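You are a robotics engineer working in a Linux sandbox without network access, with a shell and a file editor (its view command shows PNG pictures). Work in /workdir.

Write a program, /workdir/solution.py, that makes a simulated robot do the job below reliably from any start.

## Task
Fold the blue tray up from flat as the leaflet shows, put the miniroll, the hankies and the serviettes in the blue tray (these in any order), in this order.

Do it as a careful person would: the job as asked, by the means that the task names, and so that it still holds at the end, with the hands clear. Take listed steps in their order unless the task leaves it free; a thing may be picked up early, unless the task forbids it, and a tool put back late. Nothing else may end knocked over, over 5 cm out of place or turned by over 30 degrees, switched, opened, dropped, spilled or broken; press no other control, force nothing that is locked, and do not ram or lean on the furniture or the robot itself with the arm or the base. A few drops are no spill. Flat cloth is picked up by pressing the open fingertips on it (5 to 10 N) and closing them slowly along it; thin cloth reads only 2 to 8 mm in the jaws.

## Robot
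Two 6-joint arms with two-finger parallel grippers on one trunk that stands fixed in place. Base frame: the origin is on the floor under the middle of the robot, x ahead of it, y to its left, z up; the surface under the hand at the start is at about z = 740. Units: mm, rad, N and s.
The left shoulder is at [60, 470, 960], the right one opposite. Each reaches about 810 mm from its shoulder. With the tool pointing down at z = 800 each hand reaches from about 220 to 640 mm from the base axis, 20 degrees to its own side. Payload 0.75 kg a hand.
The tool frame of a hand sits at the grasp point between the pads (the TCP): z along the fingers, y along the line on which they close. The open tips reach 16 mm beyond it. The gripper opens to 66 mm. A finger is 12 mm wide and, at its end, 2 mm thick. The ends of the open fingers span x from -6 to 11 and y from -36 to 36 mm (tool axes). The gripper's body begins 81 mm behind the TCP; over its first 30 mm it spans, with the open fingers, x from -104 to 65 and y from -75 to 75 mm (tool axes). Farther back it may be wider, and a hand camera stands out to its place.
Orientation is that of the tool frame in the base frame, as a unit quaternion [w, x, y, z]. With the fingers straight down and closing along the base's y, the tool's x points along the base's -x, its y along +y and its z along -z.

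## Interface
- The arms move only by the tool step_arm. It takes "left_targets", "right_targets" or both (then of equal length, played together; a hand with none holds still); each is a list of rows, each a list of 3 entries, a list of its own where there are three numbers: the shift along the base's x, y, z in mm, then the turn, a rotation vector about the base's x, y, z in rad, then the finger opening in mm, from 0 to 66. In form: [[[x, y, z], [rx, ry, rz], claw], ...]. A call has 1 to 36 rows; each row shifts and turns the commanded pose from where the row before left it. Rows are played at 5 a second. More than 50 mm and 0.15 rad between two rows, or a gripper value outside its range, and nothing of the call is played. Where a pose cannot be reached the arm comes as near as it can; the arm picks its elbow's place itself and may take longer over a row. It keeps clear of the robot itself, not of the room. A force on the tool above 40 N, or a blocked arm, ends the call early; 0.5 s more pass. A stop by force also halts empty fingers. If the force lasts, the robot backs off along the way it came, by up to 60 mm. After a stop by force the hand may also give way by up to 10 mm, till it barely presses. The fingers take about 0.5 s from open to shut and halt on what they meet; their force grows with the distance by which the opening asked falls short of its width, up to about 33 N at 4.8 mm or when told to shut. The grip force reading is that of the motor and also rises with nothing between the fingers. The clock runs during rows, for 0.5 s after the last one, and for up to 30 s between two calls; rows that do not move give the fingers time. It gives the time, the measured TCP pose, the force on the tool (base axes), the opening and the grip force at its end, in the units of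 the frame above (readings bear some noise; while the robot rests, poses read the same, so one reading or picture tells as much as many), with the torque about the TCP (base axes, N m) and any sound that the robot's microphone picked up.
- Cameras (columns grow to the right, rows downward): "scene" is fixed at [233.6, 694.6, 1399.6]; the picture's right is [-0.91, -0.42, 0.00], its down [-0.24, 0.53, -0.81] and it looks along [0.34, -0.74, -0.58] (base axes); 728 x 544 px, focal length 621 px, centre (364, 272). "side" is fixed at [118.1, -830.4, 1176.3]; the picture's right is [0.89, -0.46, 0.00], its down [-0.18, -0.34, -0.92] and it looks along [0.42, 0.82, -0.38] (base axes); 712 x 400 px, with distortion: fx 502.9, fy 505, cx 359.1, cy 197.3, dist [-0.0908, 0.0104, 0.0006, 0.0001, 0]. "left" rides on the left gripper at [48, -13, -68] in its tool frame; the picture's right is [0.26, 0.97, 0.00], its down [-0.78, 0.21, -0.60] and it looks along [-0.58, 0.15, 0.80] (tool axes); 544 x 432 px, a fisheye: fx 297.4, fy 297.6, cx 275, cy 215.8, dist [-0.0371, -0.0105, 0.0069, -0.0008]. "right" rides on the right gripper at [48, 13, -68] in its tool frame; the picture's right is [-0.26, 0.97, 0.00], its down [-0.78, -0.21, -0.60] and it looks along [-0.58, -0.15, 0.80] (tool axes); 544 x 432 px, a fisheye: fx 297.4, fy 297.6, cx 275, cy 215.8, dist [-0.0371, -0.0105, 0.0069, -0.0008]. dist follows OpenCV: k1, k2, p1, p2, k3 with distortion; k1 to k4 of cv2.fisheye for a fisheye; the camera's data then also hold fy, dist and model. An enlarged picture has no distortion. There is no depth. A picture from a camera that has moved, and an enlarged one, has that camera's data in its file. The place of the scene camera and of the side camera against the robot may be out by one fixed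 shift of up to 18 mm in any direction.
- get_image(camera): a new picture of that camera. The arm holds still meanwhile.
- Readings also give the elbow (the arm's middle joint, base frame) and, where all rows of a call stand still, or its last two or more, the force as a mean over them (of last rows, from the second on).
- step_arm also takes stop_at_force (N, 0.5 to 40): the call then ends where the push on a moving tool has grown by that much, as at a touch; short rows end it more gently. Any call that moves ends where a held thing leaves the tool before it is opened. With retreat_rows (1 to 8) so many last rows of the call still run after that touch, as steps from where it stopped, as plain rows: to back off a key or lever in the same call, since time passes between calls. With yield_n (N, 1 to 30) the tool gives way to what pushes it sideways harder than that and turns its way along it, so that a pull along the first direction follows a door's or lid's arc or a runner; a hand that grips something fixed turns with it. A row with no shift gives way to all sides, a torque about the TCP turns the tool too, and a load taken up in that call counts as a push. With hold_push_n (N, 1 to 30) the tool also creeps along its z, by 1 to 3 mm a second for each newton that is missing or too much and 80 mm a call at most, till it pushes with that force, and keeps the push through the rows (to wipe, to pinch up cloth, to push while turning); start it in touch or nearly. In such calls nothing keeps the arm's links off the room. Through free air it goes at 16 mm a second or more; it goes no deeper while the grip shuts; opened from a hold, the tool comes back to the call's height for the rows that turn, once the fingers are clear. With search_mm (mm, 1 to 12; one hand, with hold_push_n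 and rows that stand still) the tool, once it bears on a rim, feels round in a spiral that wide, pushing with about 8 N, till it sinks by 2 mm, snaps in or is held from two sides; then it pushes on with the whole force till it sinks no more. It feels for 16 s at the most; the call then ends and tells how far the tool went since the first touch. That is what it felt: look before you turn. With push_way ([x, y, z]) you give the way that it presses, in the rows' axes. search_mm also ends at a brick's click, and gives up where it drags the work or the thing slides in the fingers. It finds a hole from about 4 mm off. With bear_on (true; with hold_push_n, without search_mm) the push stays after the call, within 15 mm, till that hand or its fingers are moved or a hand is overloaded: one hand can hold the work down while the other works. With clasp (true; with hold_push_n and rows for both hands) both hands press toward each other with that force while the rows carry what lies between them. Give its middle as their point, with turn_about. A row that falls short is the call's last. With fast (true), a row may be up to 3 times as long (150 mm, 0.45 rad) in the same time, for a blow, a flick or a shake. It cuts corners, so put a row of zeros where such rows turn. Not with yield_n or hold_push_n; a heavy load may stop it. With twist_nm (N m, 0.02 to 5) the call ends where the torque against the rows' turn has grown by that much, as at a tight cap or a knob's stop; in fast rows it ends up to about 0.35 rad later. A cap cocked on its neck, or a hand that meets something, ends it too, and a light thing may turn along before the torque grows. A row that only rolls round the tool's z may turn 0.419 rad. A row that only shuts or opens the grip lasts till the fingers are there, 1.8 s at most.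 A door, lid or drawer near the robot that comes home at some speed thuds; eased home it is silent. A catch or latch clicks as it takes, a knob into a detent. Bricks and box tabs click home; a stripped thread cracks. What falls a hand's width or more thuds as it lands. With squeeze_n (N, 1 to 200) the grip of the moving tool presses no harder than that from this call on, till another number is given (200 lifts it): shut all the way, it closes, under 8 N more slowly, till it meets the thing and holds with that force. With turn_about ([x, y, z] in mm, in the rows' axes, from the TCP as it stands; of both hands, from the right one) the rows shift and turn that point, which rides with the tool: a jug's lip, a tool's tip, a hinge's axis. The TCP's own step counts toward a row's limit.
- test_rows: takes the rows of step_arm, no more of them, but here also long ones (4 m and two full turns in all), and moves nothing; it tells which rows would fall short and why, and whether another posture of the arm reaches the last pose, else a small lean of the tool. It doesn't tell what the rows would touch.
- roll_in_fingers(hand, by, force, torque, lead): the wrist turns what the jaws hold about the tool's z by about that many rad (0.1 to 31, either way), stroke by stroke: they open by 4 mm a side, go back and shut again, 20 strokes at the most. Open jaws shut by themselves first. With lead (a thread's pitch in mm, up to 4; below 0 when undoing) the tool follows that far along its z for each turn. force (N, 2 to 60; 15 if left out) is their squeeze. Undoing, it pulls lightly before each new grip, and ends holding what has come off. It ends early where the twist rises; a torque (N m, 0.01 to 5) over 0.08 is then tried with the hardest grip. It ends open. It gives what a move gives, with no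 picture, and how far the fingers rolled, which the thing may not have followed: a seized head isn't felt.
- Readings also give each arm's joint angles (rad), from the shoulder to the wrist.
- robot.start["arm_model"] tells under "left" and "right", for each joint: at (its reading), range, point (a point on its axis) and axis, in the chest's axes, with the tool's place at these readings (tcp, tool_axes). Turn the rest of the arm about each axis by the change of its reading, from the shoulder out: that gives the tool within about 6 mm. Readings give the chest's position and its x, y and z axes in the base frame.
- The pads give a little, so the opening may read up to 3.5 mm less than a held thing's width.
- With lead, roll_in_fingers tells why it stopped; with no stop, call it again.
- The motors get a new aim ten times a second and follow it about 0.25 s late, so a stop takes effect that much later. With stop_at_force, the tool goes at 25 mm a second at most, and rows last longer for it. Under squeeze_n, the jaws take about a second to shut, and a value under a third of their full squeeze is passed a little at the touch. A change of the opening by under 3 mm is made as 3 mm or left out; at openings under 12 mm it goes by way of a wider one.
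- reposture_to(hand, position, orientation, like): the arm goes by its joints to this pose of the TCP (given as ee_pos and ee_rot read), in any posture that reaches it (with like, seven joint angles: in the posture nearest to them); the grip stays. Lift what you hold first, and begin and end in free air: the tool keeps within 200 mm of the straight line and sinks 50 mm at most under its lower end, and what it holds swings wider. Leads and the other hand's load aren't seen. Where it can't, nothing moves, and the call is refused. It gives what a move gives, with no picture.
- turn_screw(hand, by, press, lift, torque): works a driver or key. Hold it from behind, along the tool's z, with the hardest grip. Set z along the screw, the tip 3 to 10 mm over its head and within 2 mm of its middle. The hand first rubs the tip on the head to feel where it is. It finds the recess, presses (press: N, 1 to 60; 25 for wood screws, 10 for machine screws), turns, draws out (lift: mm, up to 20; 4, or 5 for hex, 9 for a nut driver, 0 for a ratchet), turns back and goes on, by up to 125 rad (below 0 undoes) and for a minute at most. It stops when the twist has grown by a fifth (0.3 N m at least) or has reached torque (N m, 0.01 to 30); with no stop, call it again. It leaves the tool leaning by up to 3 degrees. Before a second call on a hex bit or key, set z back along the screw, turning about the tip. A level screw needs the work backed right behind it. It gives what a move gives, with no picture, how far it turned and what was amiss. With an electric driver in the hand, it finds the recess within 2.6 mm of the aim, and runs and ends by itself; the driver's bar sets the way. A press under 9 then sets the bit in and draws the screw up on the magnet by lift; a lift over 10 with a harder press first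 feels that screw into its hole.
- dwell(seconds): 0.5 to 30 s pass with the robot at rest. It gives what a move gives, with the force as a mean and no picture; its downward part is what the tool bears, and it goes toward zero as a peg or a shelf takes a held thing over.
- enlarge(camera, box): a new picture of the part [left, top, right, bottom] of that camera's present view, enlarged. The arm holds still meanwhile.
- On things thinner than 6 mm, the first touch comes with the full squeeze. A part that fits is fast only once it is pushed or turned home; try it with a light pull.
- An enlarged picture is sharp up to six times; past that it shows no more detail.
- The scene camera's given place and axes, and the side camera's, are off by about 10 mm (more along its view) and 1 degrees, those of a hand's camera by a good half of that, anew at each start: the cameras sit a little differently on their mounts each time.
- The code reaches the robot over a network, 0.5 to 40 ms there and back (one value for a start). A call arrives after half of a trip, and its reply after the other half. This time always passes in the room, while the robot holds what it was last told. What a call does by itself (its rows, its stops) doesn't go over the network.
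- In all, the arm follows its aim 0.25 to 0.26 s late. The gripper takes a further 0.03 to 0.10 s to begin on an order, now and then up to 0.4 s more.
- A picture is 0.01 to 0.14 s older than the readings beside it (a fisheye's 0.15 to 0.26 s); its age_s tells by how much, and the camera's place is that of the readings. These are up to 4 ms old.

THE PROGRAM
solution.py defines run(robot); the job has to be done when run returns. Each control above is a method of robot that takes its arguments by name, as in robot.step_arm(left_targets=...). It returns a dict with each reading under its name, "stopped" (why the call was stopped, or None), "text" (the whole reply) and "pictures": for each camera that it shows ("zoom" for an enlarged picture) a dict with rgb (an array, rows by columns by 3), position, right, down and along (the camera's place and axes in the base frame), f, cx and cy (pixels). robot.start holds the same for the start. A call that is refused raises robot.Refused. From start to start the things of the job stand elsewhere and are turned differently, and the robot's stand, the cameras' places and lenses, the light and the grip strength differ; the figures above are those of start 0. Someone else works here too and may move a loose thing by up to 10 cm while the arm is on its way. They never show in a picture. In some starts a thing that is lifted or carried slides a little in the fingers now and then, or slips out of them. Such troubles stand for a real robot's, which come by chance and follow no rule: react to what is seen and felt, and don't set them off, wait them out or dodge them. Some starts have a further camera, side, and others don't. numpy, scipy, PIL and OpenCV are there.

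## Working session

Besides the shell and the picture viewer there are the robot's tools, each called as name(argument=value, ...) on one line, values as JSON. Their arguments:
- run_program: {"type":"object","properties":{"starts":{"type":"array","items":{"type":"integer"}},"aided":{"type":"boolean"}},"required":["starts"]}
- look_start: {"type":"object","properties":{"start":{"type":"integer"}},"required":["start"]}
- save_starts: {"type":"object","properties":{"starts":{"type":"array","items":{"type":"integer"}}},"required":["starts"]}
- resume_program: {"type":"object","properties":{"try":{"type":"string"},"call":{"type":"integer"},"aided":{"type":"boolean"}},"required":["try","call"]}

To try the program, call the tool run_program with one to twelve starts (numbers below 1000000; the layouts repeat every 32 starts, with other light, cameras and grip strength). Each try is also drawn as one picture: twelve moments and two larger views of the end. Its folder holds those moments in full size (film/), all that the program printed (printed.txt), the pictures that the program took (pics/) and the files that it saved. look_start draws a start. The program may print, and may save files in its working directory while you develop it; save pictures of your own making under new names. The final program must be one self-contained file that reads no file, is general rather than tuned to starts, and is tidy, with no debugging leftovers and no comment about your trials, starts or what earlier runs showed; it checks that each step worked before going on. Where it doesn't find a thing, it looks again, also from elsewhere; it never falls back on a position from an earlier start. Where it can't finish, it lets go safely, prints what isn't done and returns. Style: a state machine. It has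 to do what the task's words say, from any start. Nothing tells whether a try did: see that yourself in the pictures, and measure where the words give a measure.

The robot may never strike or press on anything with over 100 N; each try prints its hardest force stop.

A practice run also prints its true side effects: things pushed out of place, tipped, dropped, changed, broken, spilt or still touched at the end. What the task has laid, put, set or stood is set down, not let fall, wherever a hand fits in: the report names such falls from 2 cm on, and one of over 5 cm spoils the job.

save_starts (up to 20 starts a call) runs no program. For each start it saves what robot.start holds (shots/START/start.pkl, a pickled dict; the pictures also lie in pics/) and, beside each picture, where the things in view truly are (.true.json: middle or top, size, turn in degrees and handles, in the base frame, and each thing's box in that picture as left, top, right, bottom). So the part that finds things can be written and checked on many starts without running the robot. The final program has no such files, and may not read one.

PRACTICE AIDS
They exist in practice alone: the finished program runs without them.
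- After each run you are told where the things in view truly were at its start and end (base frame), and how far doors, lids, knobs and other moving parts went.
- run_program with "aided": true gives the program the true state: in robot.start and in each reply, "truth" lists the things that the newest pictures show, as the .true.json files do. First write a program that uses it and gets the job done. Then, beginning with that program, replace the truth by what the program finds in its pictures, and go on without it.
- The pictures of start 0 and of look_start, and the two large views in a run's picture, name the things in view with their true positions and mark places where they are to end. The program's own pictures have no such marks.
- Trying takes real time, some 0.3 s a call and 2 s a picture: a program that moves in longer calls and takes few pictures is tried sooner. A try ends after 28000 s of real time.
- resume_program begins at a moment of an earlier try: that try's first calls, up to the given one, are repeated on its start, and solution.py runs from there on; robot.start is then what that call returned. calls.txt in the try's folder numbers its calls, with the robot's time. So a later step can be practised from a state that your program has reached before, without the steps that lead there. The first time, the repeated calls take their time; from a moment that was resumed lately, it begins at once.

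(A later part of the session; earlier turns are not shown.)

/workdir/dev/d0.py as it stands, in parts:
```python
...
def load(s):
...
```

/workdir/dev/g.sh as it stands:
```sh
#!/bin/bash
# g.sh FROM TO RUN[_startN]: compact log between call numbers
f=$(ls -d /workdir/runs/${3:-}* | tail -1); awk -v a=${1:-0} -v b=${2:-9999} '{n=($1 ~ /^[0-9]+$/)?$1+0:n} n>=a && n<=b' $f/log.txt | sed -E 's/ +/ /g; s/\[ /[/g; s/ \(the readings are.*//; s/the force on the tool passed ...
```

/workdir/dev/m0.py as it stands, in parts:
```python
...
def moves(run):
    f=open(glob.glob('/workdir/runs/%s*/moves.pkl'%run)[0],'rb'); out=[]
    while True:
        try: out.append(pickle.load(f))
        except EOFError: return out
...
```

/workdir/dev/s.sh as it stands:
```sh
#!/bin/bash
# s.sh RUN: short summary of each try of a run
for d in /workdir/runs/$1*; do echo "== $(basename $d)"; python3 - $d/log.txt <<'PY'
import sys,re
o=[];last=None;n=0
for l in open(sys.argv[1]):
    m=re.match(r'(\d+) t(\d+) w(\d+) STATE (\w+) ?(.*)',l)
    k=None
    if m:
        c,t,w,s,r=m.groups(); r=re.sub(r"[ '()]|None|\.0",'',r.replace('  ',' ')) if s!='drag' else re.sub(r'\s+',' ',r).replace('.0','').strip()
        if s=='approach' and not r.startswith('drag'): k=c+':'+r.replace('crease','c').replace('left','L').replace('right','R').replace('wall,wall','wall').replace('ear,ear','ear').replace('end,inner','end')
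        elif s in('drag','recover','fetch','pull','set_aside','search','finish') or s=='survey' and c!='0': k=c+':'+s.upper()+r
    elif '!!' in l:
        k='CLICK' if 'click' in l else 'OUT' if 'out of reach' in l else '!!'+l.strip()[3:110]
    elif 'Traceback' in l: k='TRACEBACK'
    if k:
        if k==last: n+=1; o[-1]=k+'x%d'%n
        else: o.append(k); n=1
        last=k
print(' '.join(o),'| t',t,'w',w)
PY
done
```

run_program(starts=[36,37,40,41,42], aided=true)

```text
start 36: the program ran to its end; ended at 615 s after 417 calls; force stops 0; side effects: none; picture: runs/070_start36/film.png
truly, at the start (base frame, mm): blue tray middle [441.0, -84.0, 741.0], turned -84.0 degrees; miniroll middle [625.0, 272.0, 789.0], turned 110.0 degrees; blue tray inside top [445.0, -84.0, 743.0], turned -84.0 degrees; hankies middle [693.0, -340.0, 753.0], turned -87.0 degrees; serviettes middle [445.0, -483.0, 758.0], turned 95.0 degrees; blue tray left front ear middle [330.0, 39.0, 741.0], turned to 0.0 degrees (shut 90.0, open 0.0); blue tray left outer wall middle [426.0, 55.0, 741.0], turned to 0.0 degrees (shut 90.0, open 0.0); blue tray left wall top middle [422.0, 90.0, 741.0], turned to 0.0 degrees (shut 90.0, open 0.0); blue tray right inner wall middle [464.0, -292.0, 741.0], turned to 0.0 degrees (shut 90.0, open 0.0); blue tray left inner wall middle [418.0, 124.0, 741.0], turned to 0.0 degrees (shut 90.0, open 0.0); blue tray right wall top middle [461.0, -258.0, 741.0], turned to 0.0 degrees (shut 90.0, open 0.0); blue tray right outer wall middle [457.0, -223.0, 741.0], turned to 0.0 degrees (shut 90.0, open 0.0); blue tray front wall middle [344.0, -95.0, 741.0], turned to 0.0 degrees (shut 90.0, open 0.0); blue tray right back ear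 middle [552.0, -207.0, 741.0], turned to 0.0 degrees (shut 90.0, open 0.0); blue tray left back ear middle [523.0, 61.0, 741.0], turned to 0.0 degrees (shut 90.0, open 0.0); blue tray right front ear middle [360.0, -229.0, 741.0], turned to 0.0 degrees (shut 90.0, open 0.0)
truly, at the end (base frame, mm): blue tray middle [405.0, -30.0, 741.0], turned -92.0 degrees; miniroll middle [406.0, 35.0, 792.0], turned 76.0 degrees; blue tray inside top [409.0, -30.0, 743.0], turned -92.0 degrees; hankies middle [407.0, -27.0, 756.0], turned 178.0 degrees; serviettes middle [403.0, -102.0, 761.0], turned 179.0 degrees; blue tray left wall top middle [409.0, 75.0, 805.0], turned to 84.1 degrees (shut 90.0, open 0.0); blue tray right wall top middle [401.0, -135.0, 805.0], turned to 84.2 degrees (shut 90.0, open 0.0); blue tray left front ear middle [372.0, 76.0, 772.0], turned to 89.6 degrees (shut 90.0, open 0.0); blue tray right front ear middle [365.0, -134.0, 772.0], turned to 89.6 degrees (shut 90.0, open 0.0); blue tray left outer wall middle [409.0, 78.0, 773.0], turned to 89.6 degrees (shut 90.0, open 0.0); blue tray right outer wall middle [401.0, -139.0, 773.0], turned to 89.6 degrees (shut 90.0, open 0.0); blue tray left inner wall middle [408.0, 71.0, 774.0], turned to 95.2 degrees (shut 90.0, open 0.0); blue tray right inner wall middle [402.0, -131.0, 774.0], turned to 95.1 degrees (shut 90.0, open 0.0); blue tray left back ear middle [445.0, 74.0, 772.0], turned to 89.6 degrees (shut 90.0, open 0.0); blue tray right back ear middle [438.0, -136.0, 772.0], turned to 89.6 degrees (shut 90.0, open 0.0); blue tray front wall middle [338.0, -28.0, 773.0], turned to 89.3 degrees (shut 90.0, open 0.0)
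truly, parts that move: blue tray left front ear turns from 90 (shut) to 0 (open) degrees: 0 at the start, -33.4 to 155.1 on the way, 89.6 at the end; blue tray left outer wall turns from 90 (shut) to 0 (open) degrees: 0 at the start, -0.1 to 90.4 on the way, 89.6 at the end; blue tray left wall top turns from 90 (shut) to 0 (open) degrees: 0 at the start, -0.6 to 98.5 on the way, 84.1 at the end; blue tray right inner wall turns from 90 (shut) to 0 (open) degrees: 0 at the start, 0 to 109 on the way, 95.1 at the end; blue tray left inner wall turns from 90 (shut) to 0 (open) degrees: 0 at the start, -0.2 to 110.4 on the way, 95.2 at the end; blue tray right wall top turns from 90 (shut) to 0 (open) degrees: 0 at the start, -0.6 to 98.4 on the way, 84.2 at the end; blue tray right outer wall turns from 90 (shut) to 0 (open) degrees: 0 at the start, -0.1 to 90.5 on the way, 89.6 at the end; blue tray front wall turns from 90 (shut) to 0 (open) degrees: 0 at the start, 0 to 148.3 on the way, 89.3 at the end
The tray is folded; the miniroll, the hankies and the serviettes are in it.
t 615.1 calls 417 pics 127 {'sliding the tray': 2, "creasing ('wall', 1)": 3, 'picking up the hankies': 2}

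start 37: the program ran to its end; ended at 588 s after 400 calls; force stops 0; side effects: none; picture: runs/070_start37/film.png
truly, at the start (base frame, mm): blue tray middle [429.0, 61.0, 741.0], turned 88.0 degrees; miniroll middle [423.0, 406.0, 789.0], turned -146.0 degrees; blue tray inside top [425.0, 61.0, 743.0], turned 88.0 degrees; hankies middle [635.0, -319.0, 753.0], turned 123.0 degrees; serviettes middle [466.0, -354.0, 758.0], turned -93.0 degrees; blue tray back wall middle [330.0, 65.0, 741.0], turned to 0.0 degrees (shut 90.0, open 0.0); blue tray left back ear middle [327.0, -70.0, 741.0], turned to 0.0 degrees (shut 90.0, open 0.0); blue tray left inner wall middle [420.0, -148.0, 741.0], turned to 0.0 degrees (shut 90.0, open 0.0); blue tray right back ear middle [337.0, 199.0, 741.0], turned to 0.0 degrees (shut 90.0, open 0.0); blue tray left wall top middle [422.0, -114.0, 741.0], turned to 0.0 degrees (shut 90.0, open 0.0); blue tray left outer wall middle [423.0, -79.0, 741.0], turned to 0.0 degrees (shut 90.0, open 0.0); blue tray right outer wall middle [434.0, 201.0, 741.0], turned to 0.0 degrees (shut 90.0, open 0.0); blue tray right wall top middle [435.0, 235.0, 741.0], turned to 0.0 degrees (shut 90.0, open 0.0); blue tray left front ear middle [520.0, -78.0, 741.0], turned to 0.0 degrees (shut 90.0, open 0.0); blue tray right inner wall middle [437.0, 270.0, 741.0], turned to 0.0 degrees (shut 90.0, open 0.0); blue tray front wall middle [527.0, 57.0, 741.0], turned to 0.0 degrees (shut 90.0, open 0.0)
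truly, at the end (base frame, mm): blue tray middle [396.0, -38.0, 741.0], turned 86.0 degrees; miniroll middle [405.0, 24.0, 792.0], turned 171.0 degrees; blue tray inside top [392.0, -37.0, 743.0], turned 86.0 degrees; hankies middle [399.0, -32.0, 756.0], turned 177.0 degrees; serviettes middle [395.0, -107.0, 761.0], turned -179.0 degrees; blue tray left wall top middle [389.0, -143.0, 805.0], turned to 84.0 degrees (shut 90.0, open 0.0); blue tray right wall top middle [403.0, 67.0, 805.0], turned to 81.5 degrees (shut 90.0, open 0.0); blue tray left back ear middle [352.0, -140.0, 772.0], turned to 89.6 degrees (shut 90.0, open 0.0); blue tray right back ear middle [366.0, 70.0, 772.0], turned to 89.6 degrees (shut 90.0, open 0.0); blue tray left outer wall middle [389.0, -146.0, 773.0], turned to 89.6 degrees (shut 90.0, open 0.0); blue tray right outer wall middle [403.0, 71.0, 773.0], turned to 89.6 degrees (shut 90.0, open 0.0); blue tray left inner wall middle [389.0, -139.0, 774.0], turned to 95.3 degrees (shut 90.0, open 0.0); blue tray right inner wall middle [402.0, 64.0, 774.0], turned to 97.8 degrees (shut 90.0, open 0.0); blue tray left front ear middle [426.0, -145.0, 772.0], turned to 89.6 degrees (shut 90.0, open 0.0); blue tray right front ear middle [439.0, 65.0, 772.0], turned to 89.6 degrees (shut 90.0, open 0.0); blue tray back wall middle [329.0, -33.0, 773.0], turned to 89.4 degrees (shut 90.0, open 0.0)
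truly, parts that move: blue tray back wall turns from 90 (shut) to 0 (open) degrees: 0 at the start, 0 to 151.4 on the way, 89.4 at the end; blue tray left back ear turns from 90 (shut) to 0 (open) degrees: 0 at the start, -46 to 153.4 on the way, 89.6 at the end; blue tray left inner wall turns from 90 (shut) to 0 (open) degrees: 0 at the start, 0 to 111 on the way, 95.3 at the end; blue tray right back ear turns from 90 (shut) to 0 (open) degrees: 0 at the start, -46 to 157.5 on the way, 89.6 at the end; blue tray left wall top turns from 90 (shut) to 0 (open) degrees: 0 at the start, -0.6 to 98.6 on the way, 84 at the end; blue tray left outer wall turns from 90 (shut) to 0 (open) degrees: 0 at the start, -0.2 to 90.5 on the way, 89.6 at the end; blue tray right outer wall turns from 90 (shut) to 0 (open) degrees: 0 at the start, -0.1 to 90.5 on the way, 89.6 at the end; blue tray right wall top turns from 90 (shut) to 0 (open) degrees: 0 at the start, -0.7 to 97.3 on the way, 81.5 at the end
The tray is folded; the miniroll, the hankies and the serviettes are in it.
t 587.3 calls 400 pics 125 {'sliding the tray': 2, "creasing ('wall', 1)": 2}

start 40: the program ran to its end; ended at 611 s after 427 calls; force stops 2, the hardest at 40 N; side effects: none; picture: runs/070_start40/film.png
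truly, at the start (base frame, mm): blue tray middle [425.0, 18.0, 741.0], turned 100.0 degrees; miniroll middle [576.0, 276.0, 789.0], turned 123.0 degrees; blue tray inside top [421.0, 17.0, 743.0], turned 100.0 degrees; hankies middle [574.0, -347.0, 753.0], turned 151.0 degrees; serviettes middle [383.0, -322.0, 758.0], turned -104.0 degrees; blue tray left back ear middle [353.0, -132.0, 741.0], turned to 0.0 degrees (shut 90.0, open 0.0); blue tray right back ear middle [306.0, 134.0, 741.0], turned to 0.0 degrees (shut 90.0, open 0.0); blue tray back wall middle [328.0, 1.0, 741.0], turned to 0.0 degrees (shut 90.0, open 0.0); blue tray left wall top middle [455.0, -155.0, 741.0], turned to 0.0 degrees (shut 90.0, open 0.0); blue tray left outer wall middle [449.0, -120.0, 741.0], turned to 0.0 degrees (shut 90.0, open 0.0); blue tray left inner wall middle [461.0, -189.0, 741.0], turned to 0.0 degrees (shut 90.0, open 0.0); blue tray right outer wall middle [401.0, 155.0, 741.0], turned to 0.0 degrees (shut 90.0, open 0.0); blue tray right wall top middle [395.0, 190.0, 741.0], turned to 0.0 degrees (shut 90.0, open 0.0); blue tray right inner wall middle [389.0, 224.0, 741.0], turned to 0.0 degrees (shut 90.0, open 0.0); blue tray left front ear middle [544.0, -99.0, 741.0], turned to 0.0 degrees (shut 90.0, open 0.0); blue tray right front ear middle [497.0, 167.0, 741.0], turned to 0.0 degrees (shut 90.0, open 0.0)
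truly, at the end (base frame, mm): blue tray middle [410.0, -2.0, 741.0], turned 107.0 degrees; miniroll middle [389.0, 60.0, 792.0], turned 94.0 degrees; blue tray inside top [406.0, -3.0, 743.0], turned 107.0 degrees; hankies middle [409.0, 1.0, 756.0], turned -162.0 degrees; serviettes middle [430.0, -67.0, 761.0], turned -157.0 degrees; blue tray right wall top middle [378.0, 98.0, 805.0], turned to 84.2 degrees (shut 90.0, open 0.0); blue tray left wall top middle [441.0, -102.0, 805.0], turned to 82.2 degrees (shut 90.0, open 0.0); blue tray right back ear middle [343.0, 87.0, 772.0], turned to 89.6 degrees (shut 90.0, open 0.0); blue tray left back ear middle [406.0, -113.0, 772.0], turned to 89.6 degrees (shut 90.0, open 0.0); blue tray right outer wall middle [377.0, 102.0, 773.0], turned to 89.6 degrees (shut 90.0, open 0.0); blue tray right inner wall middle [379.0, 95.0, 774.0], turned to 95.2 degrees (shut 90.0, open 0.0); blue tray left outer wall middle [442.0, -106.0, 773.0], turned to 89.6 degrees (shut 90.0, open 0.0); blue tray left inner wall middle [440.0, -99.0, 774.0], turned to 97.0 degrees (shut 90.0, open 0.0); blue tray right front ear middle [413.0, 109.0, 772.0], turned to 89.6 degrees (shut 90.0, open 0.0); blue tray left front ear middle [476.0, -91.0, 772.0], turned to 89.6 degrees (shut 90.0, open 0.0); blue tray back wall middle [346.0, -22.0, 773.0], turned to 89.3 degrees (shut 90.0, open 0.0)
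truly, parts that move: blue tray left back ear turns from 90 (shut) to 0 (open) degrees: 0 at the start, -39.4 to 158.3 on the way, 89.6 at the end; blue tray right back ear turns from 90 (shut) to 0 (open) degrees: 0 at the start, -39.4 to 156.4 on the way, 89.6 at the end; blue tray back wall turns from 90 (shut) to 0 (open) degrees: 0 at the start, 0 to 149.7 on the way, 89.3 at the end; blue tray left wall top turns from 90 (shut) to 0 (open) degrees: 0 at the start, -0.7 to 98 on the way, 82.2 at the end; blue tray left outer wall turns from 90 (shut) to 0 (open) degrees: 0 at the start, -0.1 to 90.5 on the way, 89.6 at the end; blue tray left inner wall turns from 90 (shut) to 0 (open) degrees: 0 at the start, 0 to 110.5 on the way, 97 at the end; blue tray right outer wall turns from 90 (shut) to 0 (open) degrees: 0 at the start, -0.1 to 90.5 on the way, 89.6 at the end; blue tray right wall top turns from 90 (shut) to 0 (open) degrees: 0 at the start, -0.8 to 99.5 on the way, 84.2 at the end
The tray is folded; the miniroll, the hankies and the serviettes are in it.
t 611.1 calls 427 pics 137 {"creasing ('wall', -1)": 2, 'recovering from a jolt or a slip': 2, 'sliding the tray': 3, "creasing ('wall', 1)": 2}

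start 41: the program ran to its end; ended at 560 s after 380 calls; force stops 0; side effects: none; picture: runs/070_start41/film.png
truly, at the start (base frame, mm): blue tray middle [400.0, -67.0, 741.0], turned -84.0 degrees; miniroll middle [485.0, 428.0, 789.0], turned -120.0 degrees; blue tray inside top [404.0, -67.0, 743.0], turned -84.0 degrees; hankies middle [702.0, -289.0, 753.0], turned -26.0 degrees; serviettes middle [500.0, -409.0, 758.0], turned -71.0 degrees; blue tray left wall top middle [383.0, 107.0, 741.0], turned to 0.0 degrees (shut 90.0, open 0.0); blue tray left outer wall middle [386.0, 72.0, 741.0], turned to 0.0 degrees (shut 90.0, open 0.0); blue tray left inner wall middle [379.0, 141.0, 741.0], turned to 0.0 degrees (shut 90.0, open 0.0); blue tray left front ear middle [290.0, 57.0, 741.0], turned to 0.0 degrees (shut 90.0, open 0.0); blue tray right front ear middle [318.0, -211.0, 741.0], turned to 0.0 degrees (shut 90.0, open 0.0); blue tray right wall top middle [418.0, -241.0, 741.0], turned to 0.0 degrees (shut 90.0, open 0.0); blue tray right outer wall middle [415.0, -206.0, 741.0], turned to 0.0 degrees (shut 90.0, open 0.0); blue tray right inner wall middle [422.0, -275.0, 741.0], turned to 0.0 degrees (shut 90.0, open 0.0); blue tray left back ear middle [483.0, 77.0, 741.0], turned to 0.0 degrees (shut 90.0, open 0.0); blue tray front wall middle [303.0, -77.0, 741.0], turned to 0.0 degrees (shut 90.0, open 0.0); blue tray right back ear middle [510.0, -191.0, 741.0], turned to 0.0 degrees (shut 90.0, open 0.0)
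truly, at the end (base frame, mm): blue tray middle [398.0, -26.0, 741.0], turned -91.0 degrees; miniroll middle [397.0, 37.0, 792.0], turned -166.0 degrees; blue tray inside top [402.0, -26.0, 743.0], turned -91.0 degrees; hankies middle [396.0, -20.0, 756.0], turned -2.0 degrees; serviettes middle [393.0, -94.0, 761.0], turned 4.0 degrees; blue tray left wall top middle [400.0, 79.0, 805.0], turned to 82.4 degrees (shut 90.0, open 0.0); blue tray right wall top middle [395.0, -131.0, 805.0], turned to 82.3 degrees (shut 90.0, open 0.0); blue tray left front ear middle [364.0, 80.0, 772.0], turned to 89.6 degrees (shut 90.0, open 0.0); blue tray right front ear middle [358.0, -130.0, 772.0], turned to 89.6 degrees (shut 90.0, open 0.0); blue tray left outer wall middle [401.0, 83.0, 773.0], turned to 89.6 degrees (shut 90.0, open 0.0); blue tray right outer wall middle [395.0, -134.0, 773.0], turned to 89.6 degrees (shut 90.0, open 0.0); blue tray left inner wall middle [400.0, 75.0, 774.0], turned to 96.9 degrees (shut 90.0, open 0.0); blue tray right inner wall middle [395.0, -127.0, 774.0], turned to 96.9 degrees (shut 90.0, open 0.0); blue tray left back ear middle [437.0, 78.0, 772.0], turned to 89.6 degrees (shut 90.0, open 0.0); blue tray right back ear middle [432.0, -132.0, 772.0], turned to 89.6 degrees (shut 90.0, open 0.0); blue tray front wall middle [331.0, -24.0, 773.0], turned to 89.4 degrees (shut 90.0, open 0.0)
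truly, parts that move: blue tray left wall top turns from 90 (shut) to 0 (open) degrees: 0 at the start, -0.6 to 98.7 on the way, 82.4 at the end; blue tray left outer wall turns from 90 (shut) to 0 (open) degrees: 0 at the start, -0.1 to 90.5 on the way, 89.6 at the end; blue tray left inner wall turns from 90 (shut) to 0 (open) degrees: 0 at the start, 0 to 110.6 on the way, 96.9 at the end; blue tray left front ear turns from 90 (shut) to 0 (open) degrees: 0 at the start, -39.9 to 155.5 on the way, 89.6 at the end; blue tray right front ear turns from 90 (shut) to 0 (open) degrees: 0 at the start, -39.9 to 152.9 on the way, 89.6 at the end; blue tray right wall top turns from 90 (shut) to 0 (open) degrees: 0 at the start, -0.7 to 98.9 on the way, 82.3 at the end; blue tray right outer wall turns from 90 (shut) to 0 (open) degrees: 0 at the start, -0.1 to 90.4 on the way, 89.6 at the end; blue tray right inner wall turns from 90 (shut) to 0 (open) degrees: 0 at the start, 0 to 102.2 on the way, 96.9 at the end
The tray is folded; the miniroll, the hankies and the serviettes are in it.
t 560.1 calls 380 pics 118 {'sliding the tray': 2, 'picking up the hankies': 2}

start 42: the program ran to its end; ended at 560 s after 378 calls; force stops 0; side effects: none; picture: runs/070_start42/film.png
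truly, at the start (base frame, mm): blue tray middle [429.0, -56.0, 741.0], turned -64.0 degrees; miniroll middle [494.0, 322.0, 789.0], turned -110.0 degrees; blue tray inside top [433.0, -54.0, 743.0], turned -64.0 degrees; hankies middle [675.0, -238.0, 753.0], turned 134.0 degrees; serviettes middle [404.0, -401.0, 758.0], turned 74.0 degrees; blue tray front wall middle [341.0, -99.0, 741.0], turned to 0.0 degrees (shut 90.0, open 0.0); blue tray right front ear middle [401.0, -220.0, 741.0], turned to 0.0 degrees (shut 90.0, open 0.0); blue tray left front ear middle [283.0, 23.0, 741.0], turned to 0.0 degrees (shut 90.0, open 0.0); blue tray left inner wall middle [338.0, 132.0, 741.0], turned to 0.0 degrees (shut 90.0, open 0.0); blue tray left wall top middle [353.0, 101.0, 741.0], turned to 0.0 degrees (shut 90.0, open 0.0); blue tray left outer wall middle [368.0, 70.0, 741.0], turned to 0.0 degrees (shut 90.0, open 0.0); blue tray right outer wall middle [491.0, -182.0, 741.0], turned to 0.0 degrees (shut 90.0, open 0.0); blue tray right wall top middle [506.0, -213.0, 741.0], turned to 0.0 degrees (shut 90.0, open 0.0); blue tray right inner wall middle [521.0, -244.0, 741.0], turned to 0.0 degrees (shut 90.0, open 0.0); blue tray left back ear middle [457.0, 107.0, 741.0], turned to 0.0 degrees (shut 90.0, open 0.0); blue tray back wall middle [517.0, -13.0, 741.0], turned to 0.0 degrees (shut 90.0, open 0.0)
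truly, at the end (base frame, mm): blue tray middle [398.0, -23.0, 741.0], turned -74.0 degrees; miniroll middle [378.0, 36.0, 792.0], turned -145.0 degrees; blue tray inside top [402.0, -22.0, 743.0], turned -74.0 degrees; hankies middle [403.0, -29.0, 756.0], turned -165.0 degrees; serviettes middle [421.0, -98.0, 769.0], turned -161.0 degrees; blue tray right wall top middle [428.0, -124.0, 805.0], turned to 83.0 degrees (shut 90.0, open 0.0); blue tray left wall top middle [369.0, 78.0, 805.0], turned to 81.9 degrees (shut 90.0, open 0.0); blue tray right front ear middle [393.0, -134.0, 772.0], turned to 89.6 degrees (shut 90.0, open 0.0); blue tray left front ear middle [333.0, 68.0, 772.0], turned to 89.6 degrees (shut 90.0, open 0.0); blue tray right outer wall middle [429.0, -127.0, 773.0], turned to 89.6 degrees (shut 90.0, open 0.0); blue tray left outer wall middle [368.0, 81.0, 773.0], turned to 89.6 degrees (shut 90.0, open 0.0); blue tray right inner wall middle [427.0, -120.0, 774.0], turned to 96.3 degrees (shut 90.0, open 0.0); blue tray left inner wall middle [370.0, 75.0, 774.0], turned to 97.4 degrees (shut 90.0, open 0.0); blue tray right back ear middle [463.0, -113.0, 772.0], turned to 89.6 degrees (shut 90.0, open 0.0); blue tray left back ear middle [404.0, 89.0, 772.0], turned to 89.6 degrees (shut 90.0, open 0.0); blue tray front wall middle [334.0, -42.0, 773.0], turned to 89.3 degrees (shut 90.0, open 0.0)
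truly, parts that move: blue tray front wall turns from 90 (shut) to 0 (open) degrees: 0 at the start, 0 to 150.2 on the way, 89.3 at the end; blue tray right front ear turns from 90 (shut) to 0 (open) degrees: 0 at the start, -41.3 to 156.9 on the way, 89.6 at the end; blue tray left front ear turns from 90 (shut) to 0 (open) degrees: 0 at the start, -41.3 to 157.3 on the way, 89.6 at the end; blue tray left inner wall turns from 90 (shut) to 0 (open) degrees: 0 at the start, 0 to 111.2 on the way, 97.4 at the end; blue tray left wall top turns from 90 (shut) to 0 (open) degrees: 0 at the start, -0.6 to 98 on the way, 81.9 at the end; blue tray left outer wall turns from 90 (shut) to 0 (open) degrees: 0 at the start, -0.1 to 90.4 on the way, 89.6 at the end; blue tray right outer wall turns from 90 (shut) to 0 (open) degrees: 0 at the start, -0.1 to 90.5 on the way, 89.6 at the end; blue tray right wall top turns from 90 (shut) to 0 (open) degrees: 0 at the start, -1.6 to 98.4 on the way, 83 at the end
The tray is folded; the miniroll, the hankies and the serviettes are in it.
t 559.5 calls 378 pics 114 {'picking up the serviettes': 2, 'picking up the hankies': 2}
```

```bash
cd /workdir; dev/s.sh 070
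```

```text
== 070_start36
25:c,wall,-1,R 48:c,inner,-1,R 73:DRAG[390 -10 10] 78:c,wall,1,L 101:c,wall,1,L 118:c,wall,1,L 135:c,inner,1,L 152:wall,1,L 171:wall,-1,R 190:ear,-1,-1,R 208:ear,1,1,L 233:DRAG[390 -20 -5] 238:ear,1,-1,R 255:ear,-1,1,L 273:end,1,L CLICK 304:end,-1,R CLICK 341:FETCHserviettes 363:FETCHhankies 366:PULL 371:FETCHhankies 392:FETCHminiroll 413:FINISH | t 608 w 1191
== 070_start37
25:c,wall,-1,L 48:c,inner,1,L 73:DRAG[390 -10 10] 78:c,wall,1,L 101:c,wall,1,L 118:c,inner,-1,R 143:wall,-1,R 162:wall,1,L 181:ear,1,1,L 199:ear,-1,-1,R 224:DRAG[390 -20 -5] 229:ear,1,-1,R 246:ear,-1,1,L 264:end,1,L CLICK 295:end,-1,R CLICK 332:FETCHserviettes 354:FETCHhankies 375:FETCHminiroll 396:FINISH | t 581 w 1062
== 070_start40
25:c,wall,-1,L !!stopped in row 3 (left hand): the force on the tool passed its limit at 40 N (the readings are from after t 39:RECOVER 45:c,wall,-1,L 68:c,inner,1,L 86:c,inner,-1,R 117:DRAG[380 20 -10] 122:c,wall,1,R !!stopped in row 2 (right hand): the force on the tool passed its limit at 40 N (the readings are from after  136:RECOVER 148:DRAG[380 20 -10] 153:c,wall,1,R 176:wall,1,R 195:wall,-1,L 214:ear,-1,1,L 232:ear,1,1,L 244:ear,1,-1,R 269:DRAG[ 410 0 20] 274:ear,-1,-1,R 291:end,-1,R CLICK 322:end,1,L CLICK 359:FETCHserviettes 381:FETCHhankies 402:FETCHminiroll 423:FINISH | t 605 w 1158
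== 070_start41
25:c,wall,-1,R 48:c,wall,1,R 67:c,inner,-1,R 93:DRAG[390 -20 10] 98:c,inner,1,L 121:wall,1,L 140:wall,-1,R 159:ear,-1,-1,R 177:ear,1,-1,R 189:ear,1,1,L 214:DRAG[390 -20 -5] 219:ear,-1,1,L 236:end,1,L CLICK 267:end,-1,R CLICK 304:FETCHserviettes 326:FETCHhankies 329:PULL 334:FETCHhankies 355:FETCHminiroll 376:FINISH | t 554 w 1039
== 070_start42
25:c,wall,-1,R 48:c,inner,-1,R 73:DRAG[390 -10 10] 78:c,wall,1,L 102:c,inner,1,L 120:wall,1,L 139:wall,-1,R 158:ear,-1,-1,R 176:ear,1,-1,R 188:ear,-1,1,L 206:ear,1,1,L 218:end,1,L CLICK 253:end,-1,R CLICK 290:FETCHserviettes 297:RECOVER 303:FETCHserviettes 324:FETCHhankies 327:PULL 332:FETCHhankies 353:FETCHminiroll 374:FINISH | t 554 w 1060
```

View /workdir/runs/070_start42/film.png

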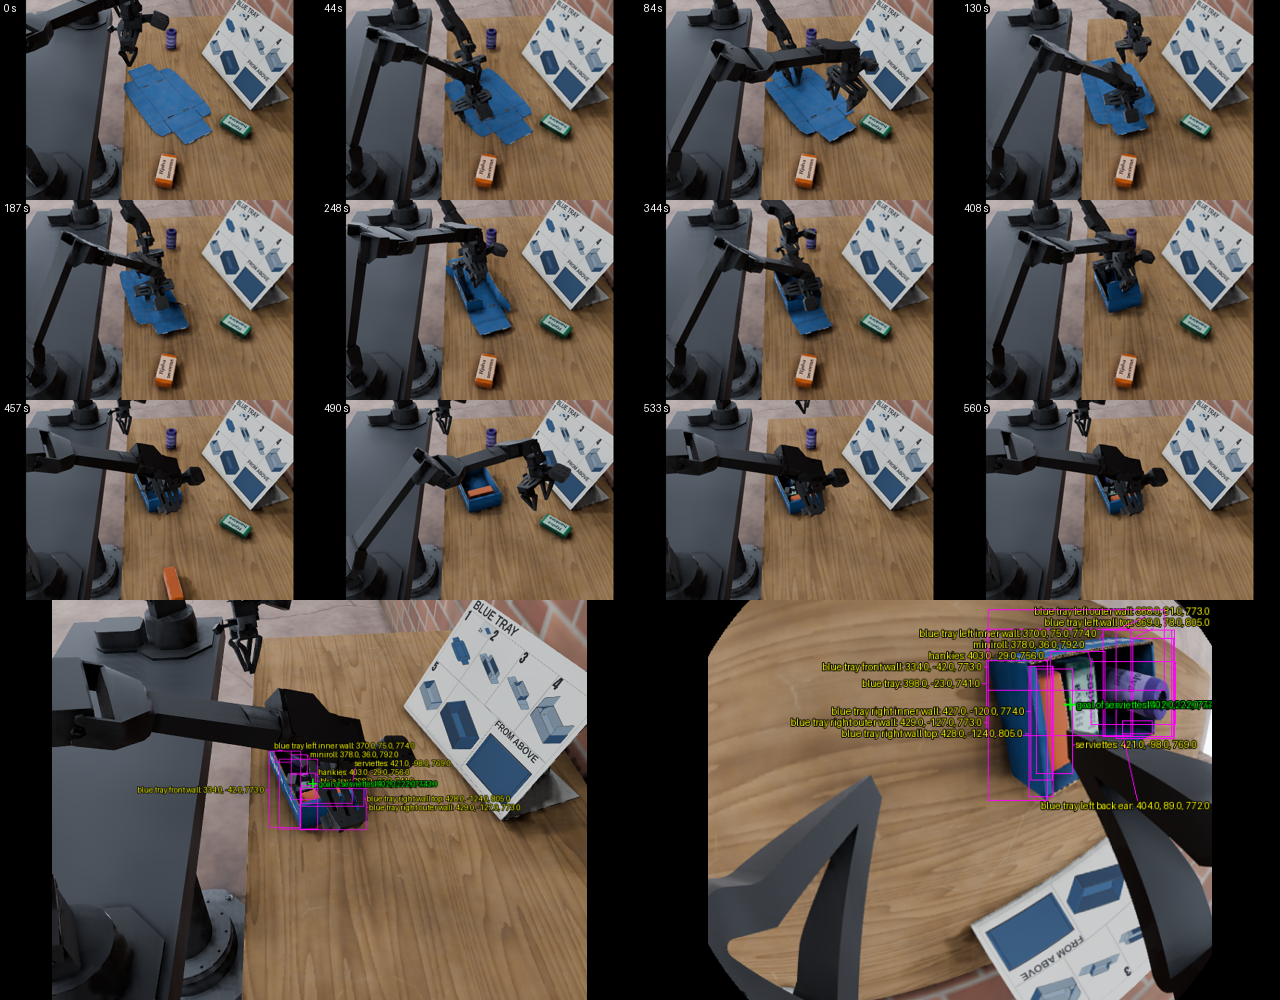

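```bash
cd /workdir && W=260 dev/g.sh 286 326 070_start42; cat dev/wrap.py
```

```text
 286 t438 close_end r[4.7 -111.8 3.5] lag[4.7 -7.8 -1.5] r0.4 F[-2 -2 3] q0.3 w35.7 fw=89 bw=89 lfe=90 lbe=90 low=90 lwt=82 liw=97 rfe=90 rbe=90 row=90 rwt=83 riw=96
286 t438 w781 STATE check 
 287 t440 rise r[2.4 -106.0 135.4] lag[2.4 -2.0 0.4] r0.6 F[-1 0 -5] q0.3 w35.7
 SEE tray [395.1 -10.5 15.4] err [-1.9 2.5 0.4] fw=89/89 bw=89/89 lfe=90/89 lbe=90/89 low=90/89 lwt=82/86 liw=97/94 rfe=90/90 rbe=90/92 row=90/89 rwt=83/86 riw=96/94 agree [(70, 0), (0, 0), (5, 0)] | h[1 4] | s[-1 3] | m[0 5]
290 t440 w792 STATE judge 
290 t440 w792 STATE judge_end 
290 t440 w792 STATE decide 
290 t440 w792 STATE fetch serviettes
 291 t443 rise l[2.7 41.2 135.9] lag[2.5 -0.8 0.9] r0.6 F[0 0 -5] q0.2 w55.5
 292 t447 travel r[-102.3 -396.9 140.1] lag[5.1 -1.3 -0.2] r0.7 F[7 -1 0] q0.1 w65.7 l[-60.5 212.4 171.0] lag[-0.5 -2.6 1.0] r0.4 F[4 -6 0] q0.2 w65.4
 295 t448 fetch r[-105.4 -396.4 141.0] lag[2.0 -0.8 0.7] r0.7 F[7 -2 0] q0.3 w65.7
 296 t449 take r[-95.9 -380.1 64.6] lag[2.6 1.9 2.6] r0.4 F[2 -1 3] q0.3 w65.7
 297 t451 take r[-78.7 -387.4 33.1] lag[14.9 -13.3 15.1] r3.9 F[-1 -5 25] q0.6 w66.1
 SEE tray [395.1 -10.5 15.4] err [-1.9 2.5 0.4] fw=89/89 bw=89/89 lfe=90/89 lbe=90/89 low=90/89 lwt=82/86 liw=97/94 rfe=90/89 rbe=90/89 row=90/89 rwt=83/86 riw=96/94 agree [(70, 0), (1, 0), (5, 0)] | h[1 4] | s[-12 58] | m[0 5]
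297 t451 w822 STATE recover 
 298 t452 open_hands l[-59.7 214.6 171.4] lag[0.3 -0.4 1.4] r0.2 F[2 -4 -2] q0.1 w65.4 r[-78.2 -387.2 32.5] lag[15.4 -13.2 14.5] r3.9 F[0 -4 22] q0.6 w66.1
 299 t454 rise r[-95.6 -373.9 130.2] lag[-2.0 0.2 -4.8] r0.3 F[0 1 -6] q0.2 w65.7
 300 t457 travel l[-60.1 214.8 171.5] lag[-0.1 -0.2 1.5] r0.1 F[3 -5 -1] q0.1 w65.4 r[-62.3 -215.4 169.1] lag[-2.3 -0.4 -0.9] r0.6 F[-8 0 -1] q0.3 w65.7
 SEE tray [395.7 -11.5 15.7] err [-1.3 1.5 0.7] fw=89/89 bw=89/89 lfe=90/89 lbe=90/89 low=90/88 lwt=82/86 liw=97/94 rfe=90/89 rbe=90/89 row=90/88 rwt=83/86 riw=96/94 agree [(52, 0), (64, 0), (41, 0)] | h[1 4] | s[-1 1]R | m[0 5]
303 t457 w839 STATE decide 
303 t457 w839 STATE fetch serviettes
 304 t462 travel r[-96.7 -411.5 156.7] lag[0.1 -0.7 0.4] r0.4 F[8 1 0] q0.1 w65.7 l[-59.2 215.1 172.1] lag[0.8 0.1 2.1] r0.3 F[-2 4 0] q0.1 w65.4
 307 t464 fetch r[-97.0 -410.9 156.5] lag[-0.2 -0.1 0.2] r0.3 F[3 0 -3] q0.2 w52.1
 308 t466 take r[-95.1 -423.9 80.3] lag[1.3 1.0 2.3] r0.3 F[2 -1 2] q0.2 w52.1
 309 t467 take r[-98.4 -434.8 33.3] lag[-0.7 -0.6 -0.7] r0.4 F[2 0 3] q0.2 w52.1
 310 t469 take r[-100.0 -435.3 30.7] lag[-2.4 -1.1 -3.3] r0.3 F[1 0 2] q0.1 w33.8
 SEE tray [395.7 -11.5 15.7] err [-1.3 1.5 0.7] fw=89/89 bw=89/89 lfe=90/89 lbe=90/89 low=90/88 lwt=82/86 liw=97/94 rfe=90/89 rbe=90/89 row=90/88 rwt=83/86 riw=96/94 agree [(52, 0), (64, 0), (41, 0)] | h[1 4] | s[4 5]R | m[0 5]
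310 t469 w866 STATE set_in_tray 
 311 t470 set_in_tray r[-100.1 -434.6 76.6] lag[-2.5 -0.3 -2.4] r0.5 F[1 1 -5] q0.2 w33.8
 312 t474 set_in_tray r[-44.2 -196.9 76.1] lag[-0.8 1.9 -2.9] r0.5 F[-7 -3 0] q0.2 w33.8
 SEE tray [395.3 -10.4 15.6] err [-1.7 2.6 0.6] fw=89/89 bw=89/89 lfe=90/89 lbe=90/89 low=90/88 lwt=82/86 liw=97/94 rfe=90/89 rbe=90/89 row=90/88 rwt=83/86 riw=96/94 agree [(56, 8), (64, 0), (16, 0)] | h[1 4] | s[15 -237]R | m[0 5]
 316 t477 set_in_tray r[-0.6 -56.8 116.4] lag[-1.8 1.2 -2.4] r0.7 F[-8 -6 -1] q0.2 w33.8
 317 t479 set_in_tray r[0.6 -57.2 40.9] lag[-0.6 0.8 0.1] r0.4 F[1 1 3] q0.3 w33.8
 318 t480 set_in_tray r[0.7 -57.3 34.0] lag[-0.6 0.7 -0.8] r0.3 F[2 2 3] q0.3 w33.8
 319 t481 let_go r[0.7 -57.7 33.7] lag[-0.6 0.3 -1.1] r0.3 F[1 1 2] q0.2 w41.8
319 t481 w897 STATE check_packed 
 320 t483 rise r[2.5 -56.5 134.6] lag[1.2 1.5 -0.4] r0.4 F[1 1 -4] q0.2 w41.8
 321 t484 travel r[-22.1 -23.3 156.8] lag[2.9 1.7 -3.2] r0.3 F[-11 -9 -2] q0.3 w65.7
 SEE tray [395.6 -11.1 15.5] err [-1.4 1.9 0.5] fw=89/89 bw=89/89 lfe=90/89 lbe=90/89 low=90/87 lwt=82/86 liw=97/94 rfe=90/89 rbe=90/89 row=90/88 rwt=83/86 riw=96/94 agree [(91, 0), (64, 0), (29, 0)] | h[1 4] | s[1 2]R | m[0 5]
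324 t484 w909 STATE decide 
324 t484 w909 STATE fetch hankies
 325 t490 travel r[139.0 -271.5 132.1] lag[-3.3 -4.8 -2.9] r0.5 F[-16 -4 -1] q0.2 w65.7 l[-59.4 212.6 172.7] lag[0.6 -2.4 2.7] r0.5 F[1 -3 2] q0.1 w65.4
 SEE tray [395.6 -11.1 15.5] err [-1.4 1.9 0.5] fw=89/89 bw=89/89 lfe=90/89 lbe=90/89 low=90/87 lwt=82/86 liw=97/94 rfe=90/89 rbe=90/89 row=90/88 rwt=83/86 riw=96/94 agree [(91, 0), (64, 0), (29, 0)] | h[1 6] | s[2 1]R | m[0 5]


# ======== development wrapper
import pickle, base64, traceback, time as _time, sys as _sys
np.set_printoptions(precision=1, suppress=True, linewidth=250, floatmode='fixed', sign=' ')
RESUME = None
STOP_AT = None
PATCH = ''
_NAMES = {('wall', -1): 'front wall', ('wall', 1): 'back wall'}
for _sy, _s in ((1, 'left'), (-1, 'right')):
    _NAMES |= {('ear', -1, _sy): _s + ' front ear', ('ear', 1, _sy): _s + ' back ear', ('outer', _sy): _s + ' outer wall', ('top', _sy): _s + ' wall top', ('inner', _sy): _s + ' inner wall'}
class Spy:
    def __init__(s, robot):
        s.r = robot; s.start = robot.start; s.Refused = robot.Refused; s.n = 0; s.T = {}; s.t = 0; s.job = None; s.fresh = set(); s.f = open('log.txt', 'w', buffering=1); s.note(robot.start); s.npic = 0; s.g = open('moves.pkl', 'wb')
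    def log(s, *a): print(*a, file=s.f)
    def note(s, r):
        s.t = r.get('t', s.t); s.fresh = set()
        for t in r.get('truth') or []: s.T[t['name']] = t; s.fresh.add(t['name'])
        extra = [l for l in r.get('text', '').split('\n') if l and not l.startswith(('left_', 'right_', 't:', 'chest', 'left joints', 'right joints', 'stops so far'))]
        if extra and 'left_ee_pos' in r and s.n: s.log('     !!', ' | '.join(extra)[:300])
        return r
    def step_arm(s, **k):
        s.n += 1; r = s.r.step_arm(**k)
        pickle.dump((s.n, k, {a: b for a, b in r.items() if a != 'pictures'}, {h: (m.q, m.offset, m.heading, m.push, m.sent, m.tip) for h, m in s.job.arms.items()}), s.g); s.g.flush()
        return s.note(r)
    def dwell(s, **k): s.n += 1; return s.note(s.r.dwell(**k))
    def get_image(s, **k): s.n += 1; s.npic += 1; return s.note(s.r.get_image(**k))
    def angles(s, belief=None):
        o = ''
        for h, n in _NAMES.items():
            t = s.T.get('blue tray ' + n); a = t['now'] if t else 0; b = belief[h] if belief else 0
            if abs(a) > 1.5 or abs(b) > 1.5: o += ' ' + ''.join(x[0] for x in n.split()) + '=%.0f' % a + ('/%.0f' % b if belief else '')
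        return o
def run(robot):
    import types; m = types.ModuleType('solmod'); m.__dict__.update(globals()); _sys.modules['solmod'] = m
    for c in list(globals().values()):
        if isinstance(c, type) and c.__module__ == __name__: c.__module__ = 'solmod'
    spy = Spy(robot)
    if RESUME:
        job = Job.__new__(Job); spy.n, spy.T, d = pickle.loads(base64.b64decode(RESUME)); job.__dict__ = d
        job.robot = job.hands.body.robot = spy; job.hands.go = job.hands.body.go; job.survey = job.decide; job.hands.body.take(robot.start) if 'left_ee_pos' in robot.start else 0
    else: job = Job(spy)
    exec(PATCH); spy.job = job; body = job.hands.body; go0 = body.go; w0 = _time.time()
    def go(paths, *a, **k):
        try: go0(paths, *a, **k)
        finally:
            f = _sys._getframe(1)
            while f.f_code.co_name in ('<lambda>', 'follow', 'carry'): f = f.f_back
            A = job.tray.axes; o = '   %3d t%.0f %s' % (spy.n, spy.t, f.f_code.co_name)
            for h in paths:
                m = job.arms[h]; o += ' %s%s lag%s r%.1f F%s q%.1f w%.1f' % (h[0], job.tray.local(m.where()), m.lag() @ A, deg(norm(turn_of(m.axes() @ m.R.T))), np.round(m.force @ A).astype(int), (m.torque @ np.cross(Z, -A @ job.step.outward) if f.f_code.co_name == 'crease' else norm(m.torque)), m.width) + (' p%.0f' % norm(m.push) if norm(m.push) else '')
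            spy.log(o + (spy.angles() if f.f_code.co_name in ('crease', 'raise_wall', 'fold_ear', 'close_end') else ''))
    job.hands.go = go
    def report():
        t = spy.T.get('blue tray'); s = job.tray.state; o = '  SEE tray %s' % (s[:3] * [1, 1, 57.3])
        if t: o += ' err %s' % np.r_[s[:2] - t['centre'][:2], wrapped(deg(s[2]) - t['yaw'] - 90, 180)]
        o += spy.angles(job.tray)
        if job.pictures: o += ' agree %s' % [tuple(map(int, job.tray.agreement([p]))) for p in job.pictures[:3]]
        for k in job.things:
            t = spy.T.get(k.name); o += ' | %s%s' % (k.name[0], '' if k.known else '?') + ('%s' % np.round(k.state[:2] - t['centre'][:2]).astype(int) if t else '%s' % np.round(k.state[:2])) + ('' if k.size == k.rests[0] else 'R')
        spy.log(o)
    look0 = job.look; nlook = [0]
    def look(*a, **k):
        before = job.tray.state.copy(); th = [(t.state.copy(), t.size, t.known) for t in job.things]
        try: look0(*a, **k)
        finally:
            report(); pickle.dump((before, a, k, job.tray.state.copy(), dict(spy.T), [(p.data, p.camera, p.q) for p in job.pictures], th), open('look_%03d.pkl' % spy.n, 'wb'))
    job.look = look
    enter0 = job.enter
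    def enter(state):
        name = state.__name__; st = job.step
        spy.log('%d t%.0f w%.0f STATE %s' % (spy.n, spy.t, _time.time() - w0, name), (st.kind, st.part, st.hand) if st and name == 'approach' else '', job.goal * [1, 1, 57.3] if name == 'drag' else '', job.thing.name if name == 'fetch' else '')
        if name == 'decide':
            d = {k: v for k, v in job.__dict__.items() if k not in ('robot', 'look', 'enter', 'survey')}; d['pictures'] = []; d['step'] = Step(st.kind, st.part, st.hand) if st else None
            body.robot = None; job.hands.go = None
            open('ck_%03d.txt' % spy.n, 'w').write(base64.b64encode(pickle.dumps((spy.n, spy.T, d))).decode()); body.robot = spy; job.hands.go = go
        if STOP_AT and STOP_AT(job, name, spy): raise GiveUp('development stop')
        nxt = enter0(state)
        if name == 'survey':
            report()
            for h, m in job.arms.items(): spy.log('  cal', h, deg(m.offset), job.cameras[h].error[:3])
            spy.log('  edge', job.table and job.table.edge)
        if name == 'fetch': report()
        return nxt
    job.enter = enter
    try: job.run()
    except Exception: spy.log(traceback.format_exc()); print(traceback.format_exc()[-900:])
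    print('t', spy.t, 'calls', spy.n, 'pics', spy.npic, {k: v for k, v in job.tries.items() if v > 1})
```

```bash
cd /workdir && python3 - <<'E'
import pickle,sys
sys.path.insert(0,'dev')
f=open('runs/070_start42/moves.pkl','rb')
while True:
    try: n,k,r,a=pickle.load(f)
    except EOFError: break
    if 287<=n<=300:
        t={x['name']:x for x in r.get('truth') or []}
        s=t.get('serviettes')
        print(n,r['t'],r['right_ee_pos'],s and (s['centre'],s['yaw'],s['size']))
E
ls runs/070_start42/pics | sed -n '165,200p' | grep png
```

```text
287 439.8 [425.8, -115.5, 890.6] ([404.0, -401.0, 758.0], 74.0, [100.0, 52.0, 36.0])
291 442.7 [426.1, -115.0, 891.8] ([404.0, -401.0, 758.0], 74.0, [100.0, 52.0, 36.0])
292 446.6 [399.4, -426.7, 894.5] ([404.0, -401.0, 758.0], 74.0, [100.0, 52.0, 36.0])
295 448.2 [396.2, -427.0, 895.4] ([404.0, -401.0, 758.0], 74.0, [100.0, 52.0, 36.0])
296 449.3 [401.0, -408.5, 819.4] ([403.0, -445.0, 758.0], 73.0, [100.0, 52.0, 36.0])
297 450.8 [418.3, -410.6, 787.9] ([416.0, -456.0, 768.0], 73.0, [100.0, 52.0, 36.0])
298 451.9 [418.8, -410.3, 787.3] ([417.0, -456.0, 769.0], 73.0, [100.0, 52.0, 36.0])
299 453.6 [400.0, -402.6, 884.7] ([418.0, -457.0, 766.0], 99.0, [100.0, 52.0, 36.0])
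300 456.6 [394.0, -244.8, 922.0] ([418.0, -457.0, 766.0], 99.0, [100.0, 52.0, 36.0])
321_left.png
322_right.png
325_right.png
326_scene.png
333_scene.png
334_left.png
335_right.png
337_right.png
338_scene.png
345_scene.png
346_left.png
347_right.png
354_scene.png
355_left.png
356_right.png
358_right.png
359_scene.png
366_right.png
```

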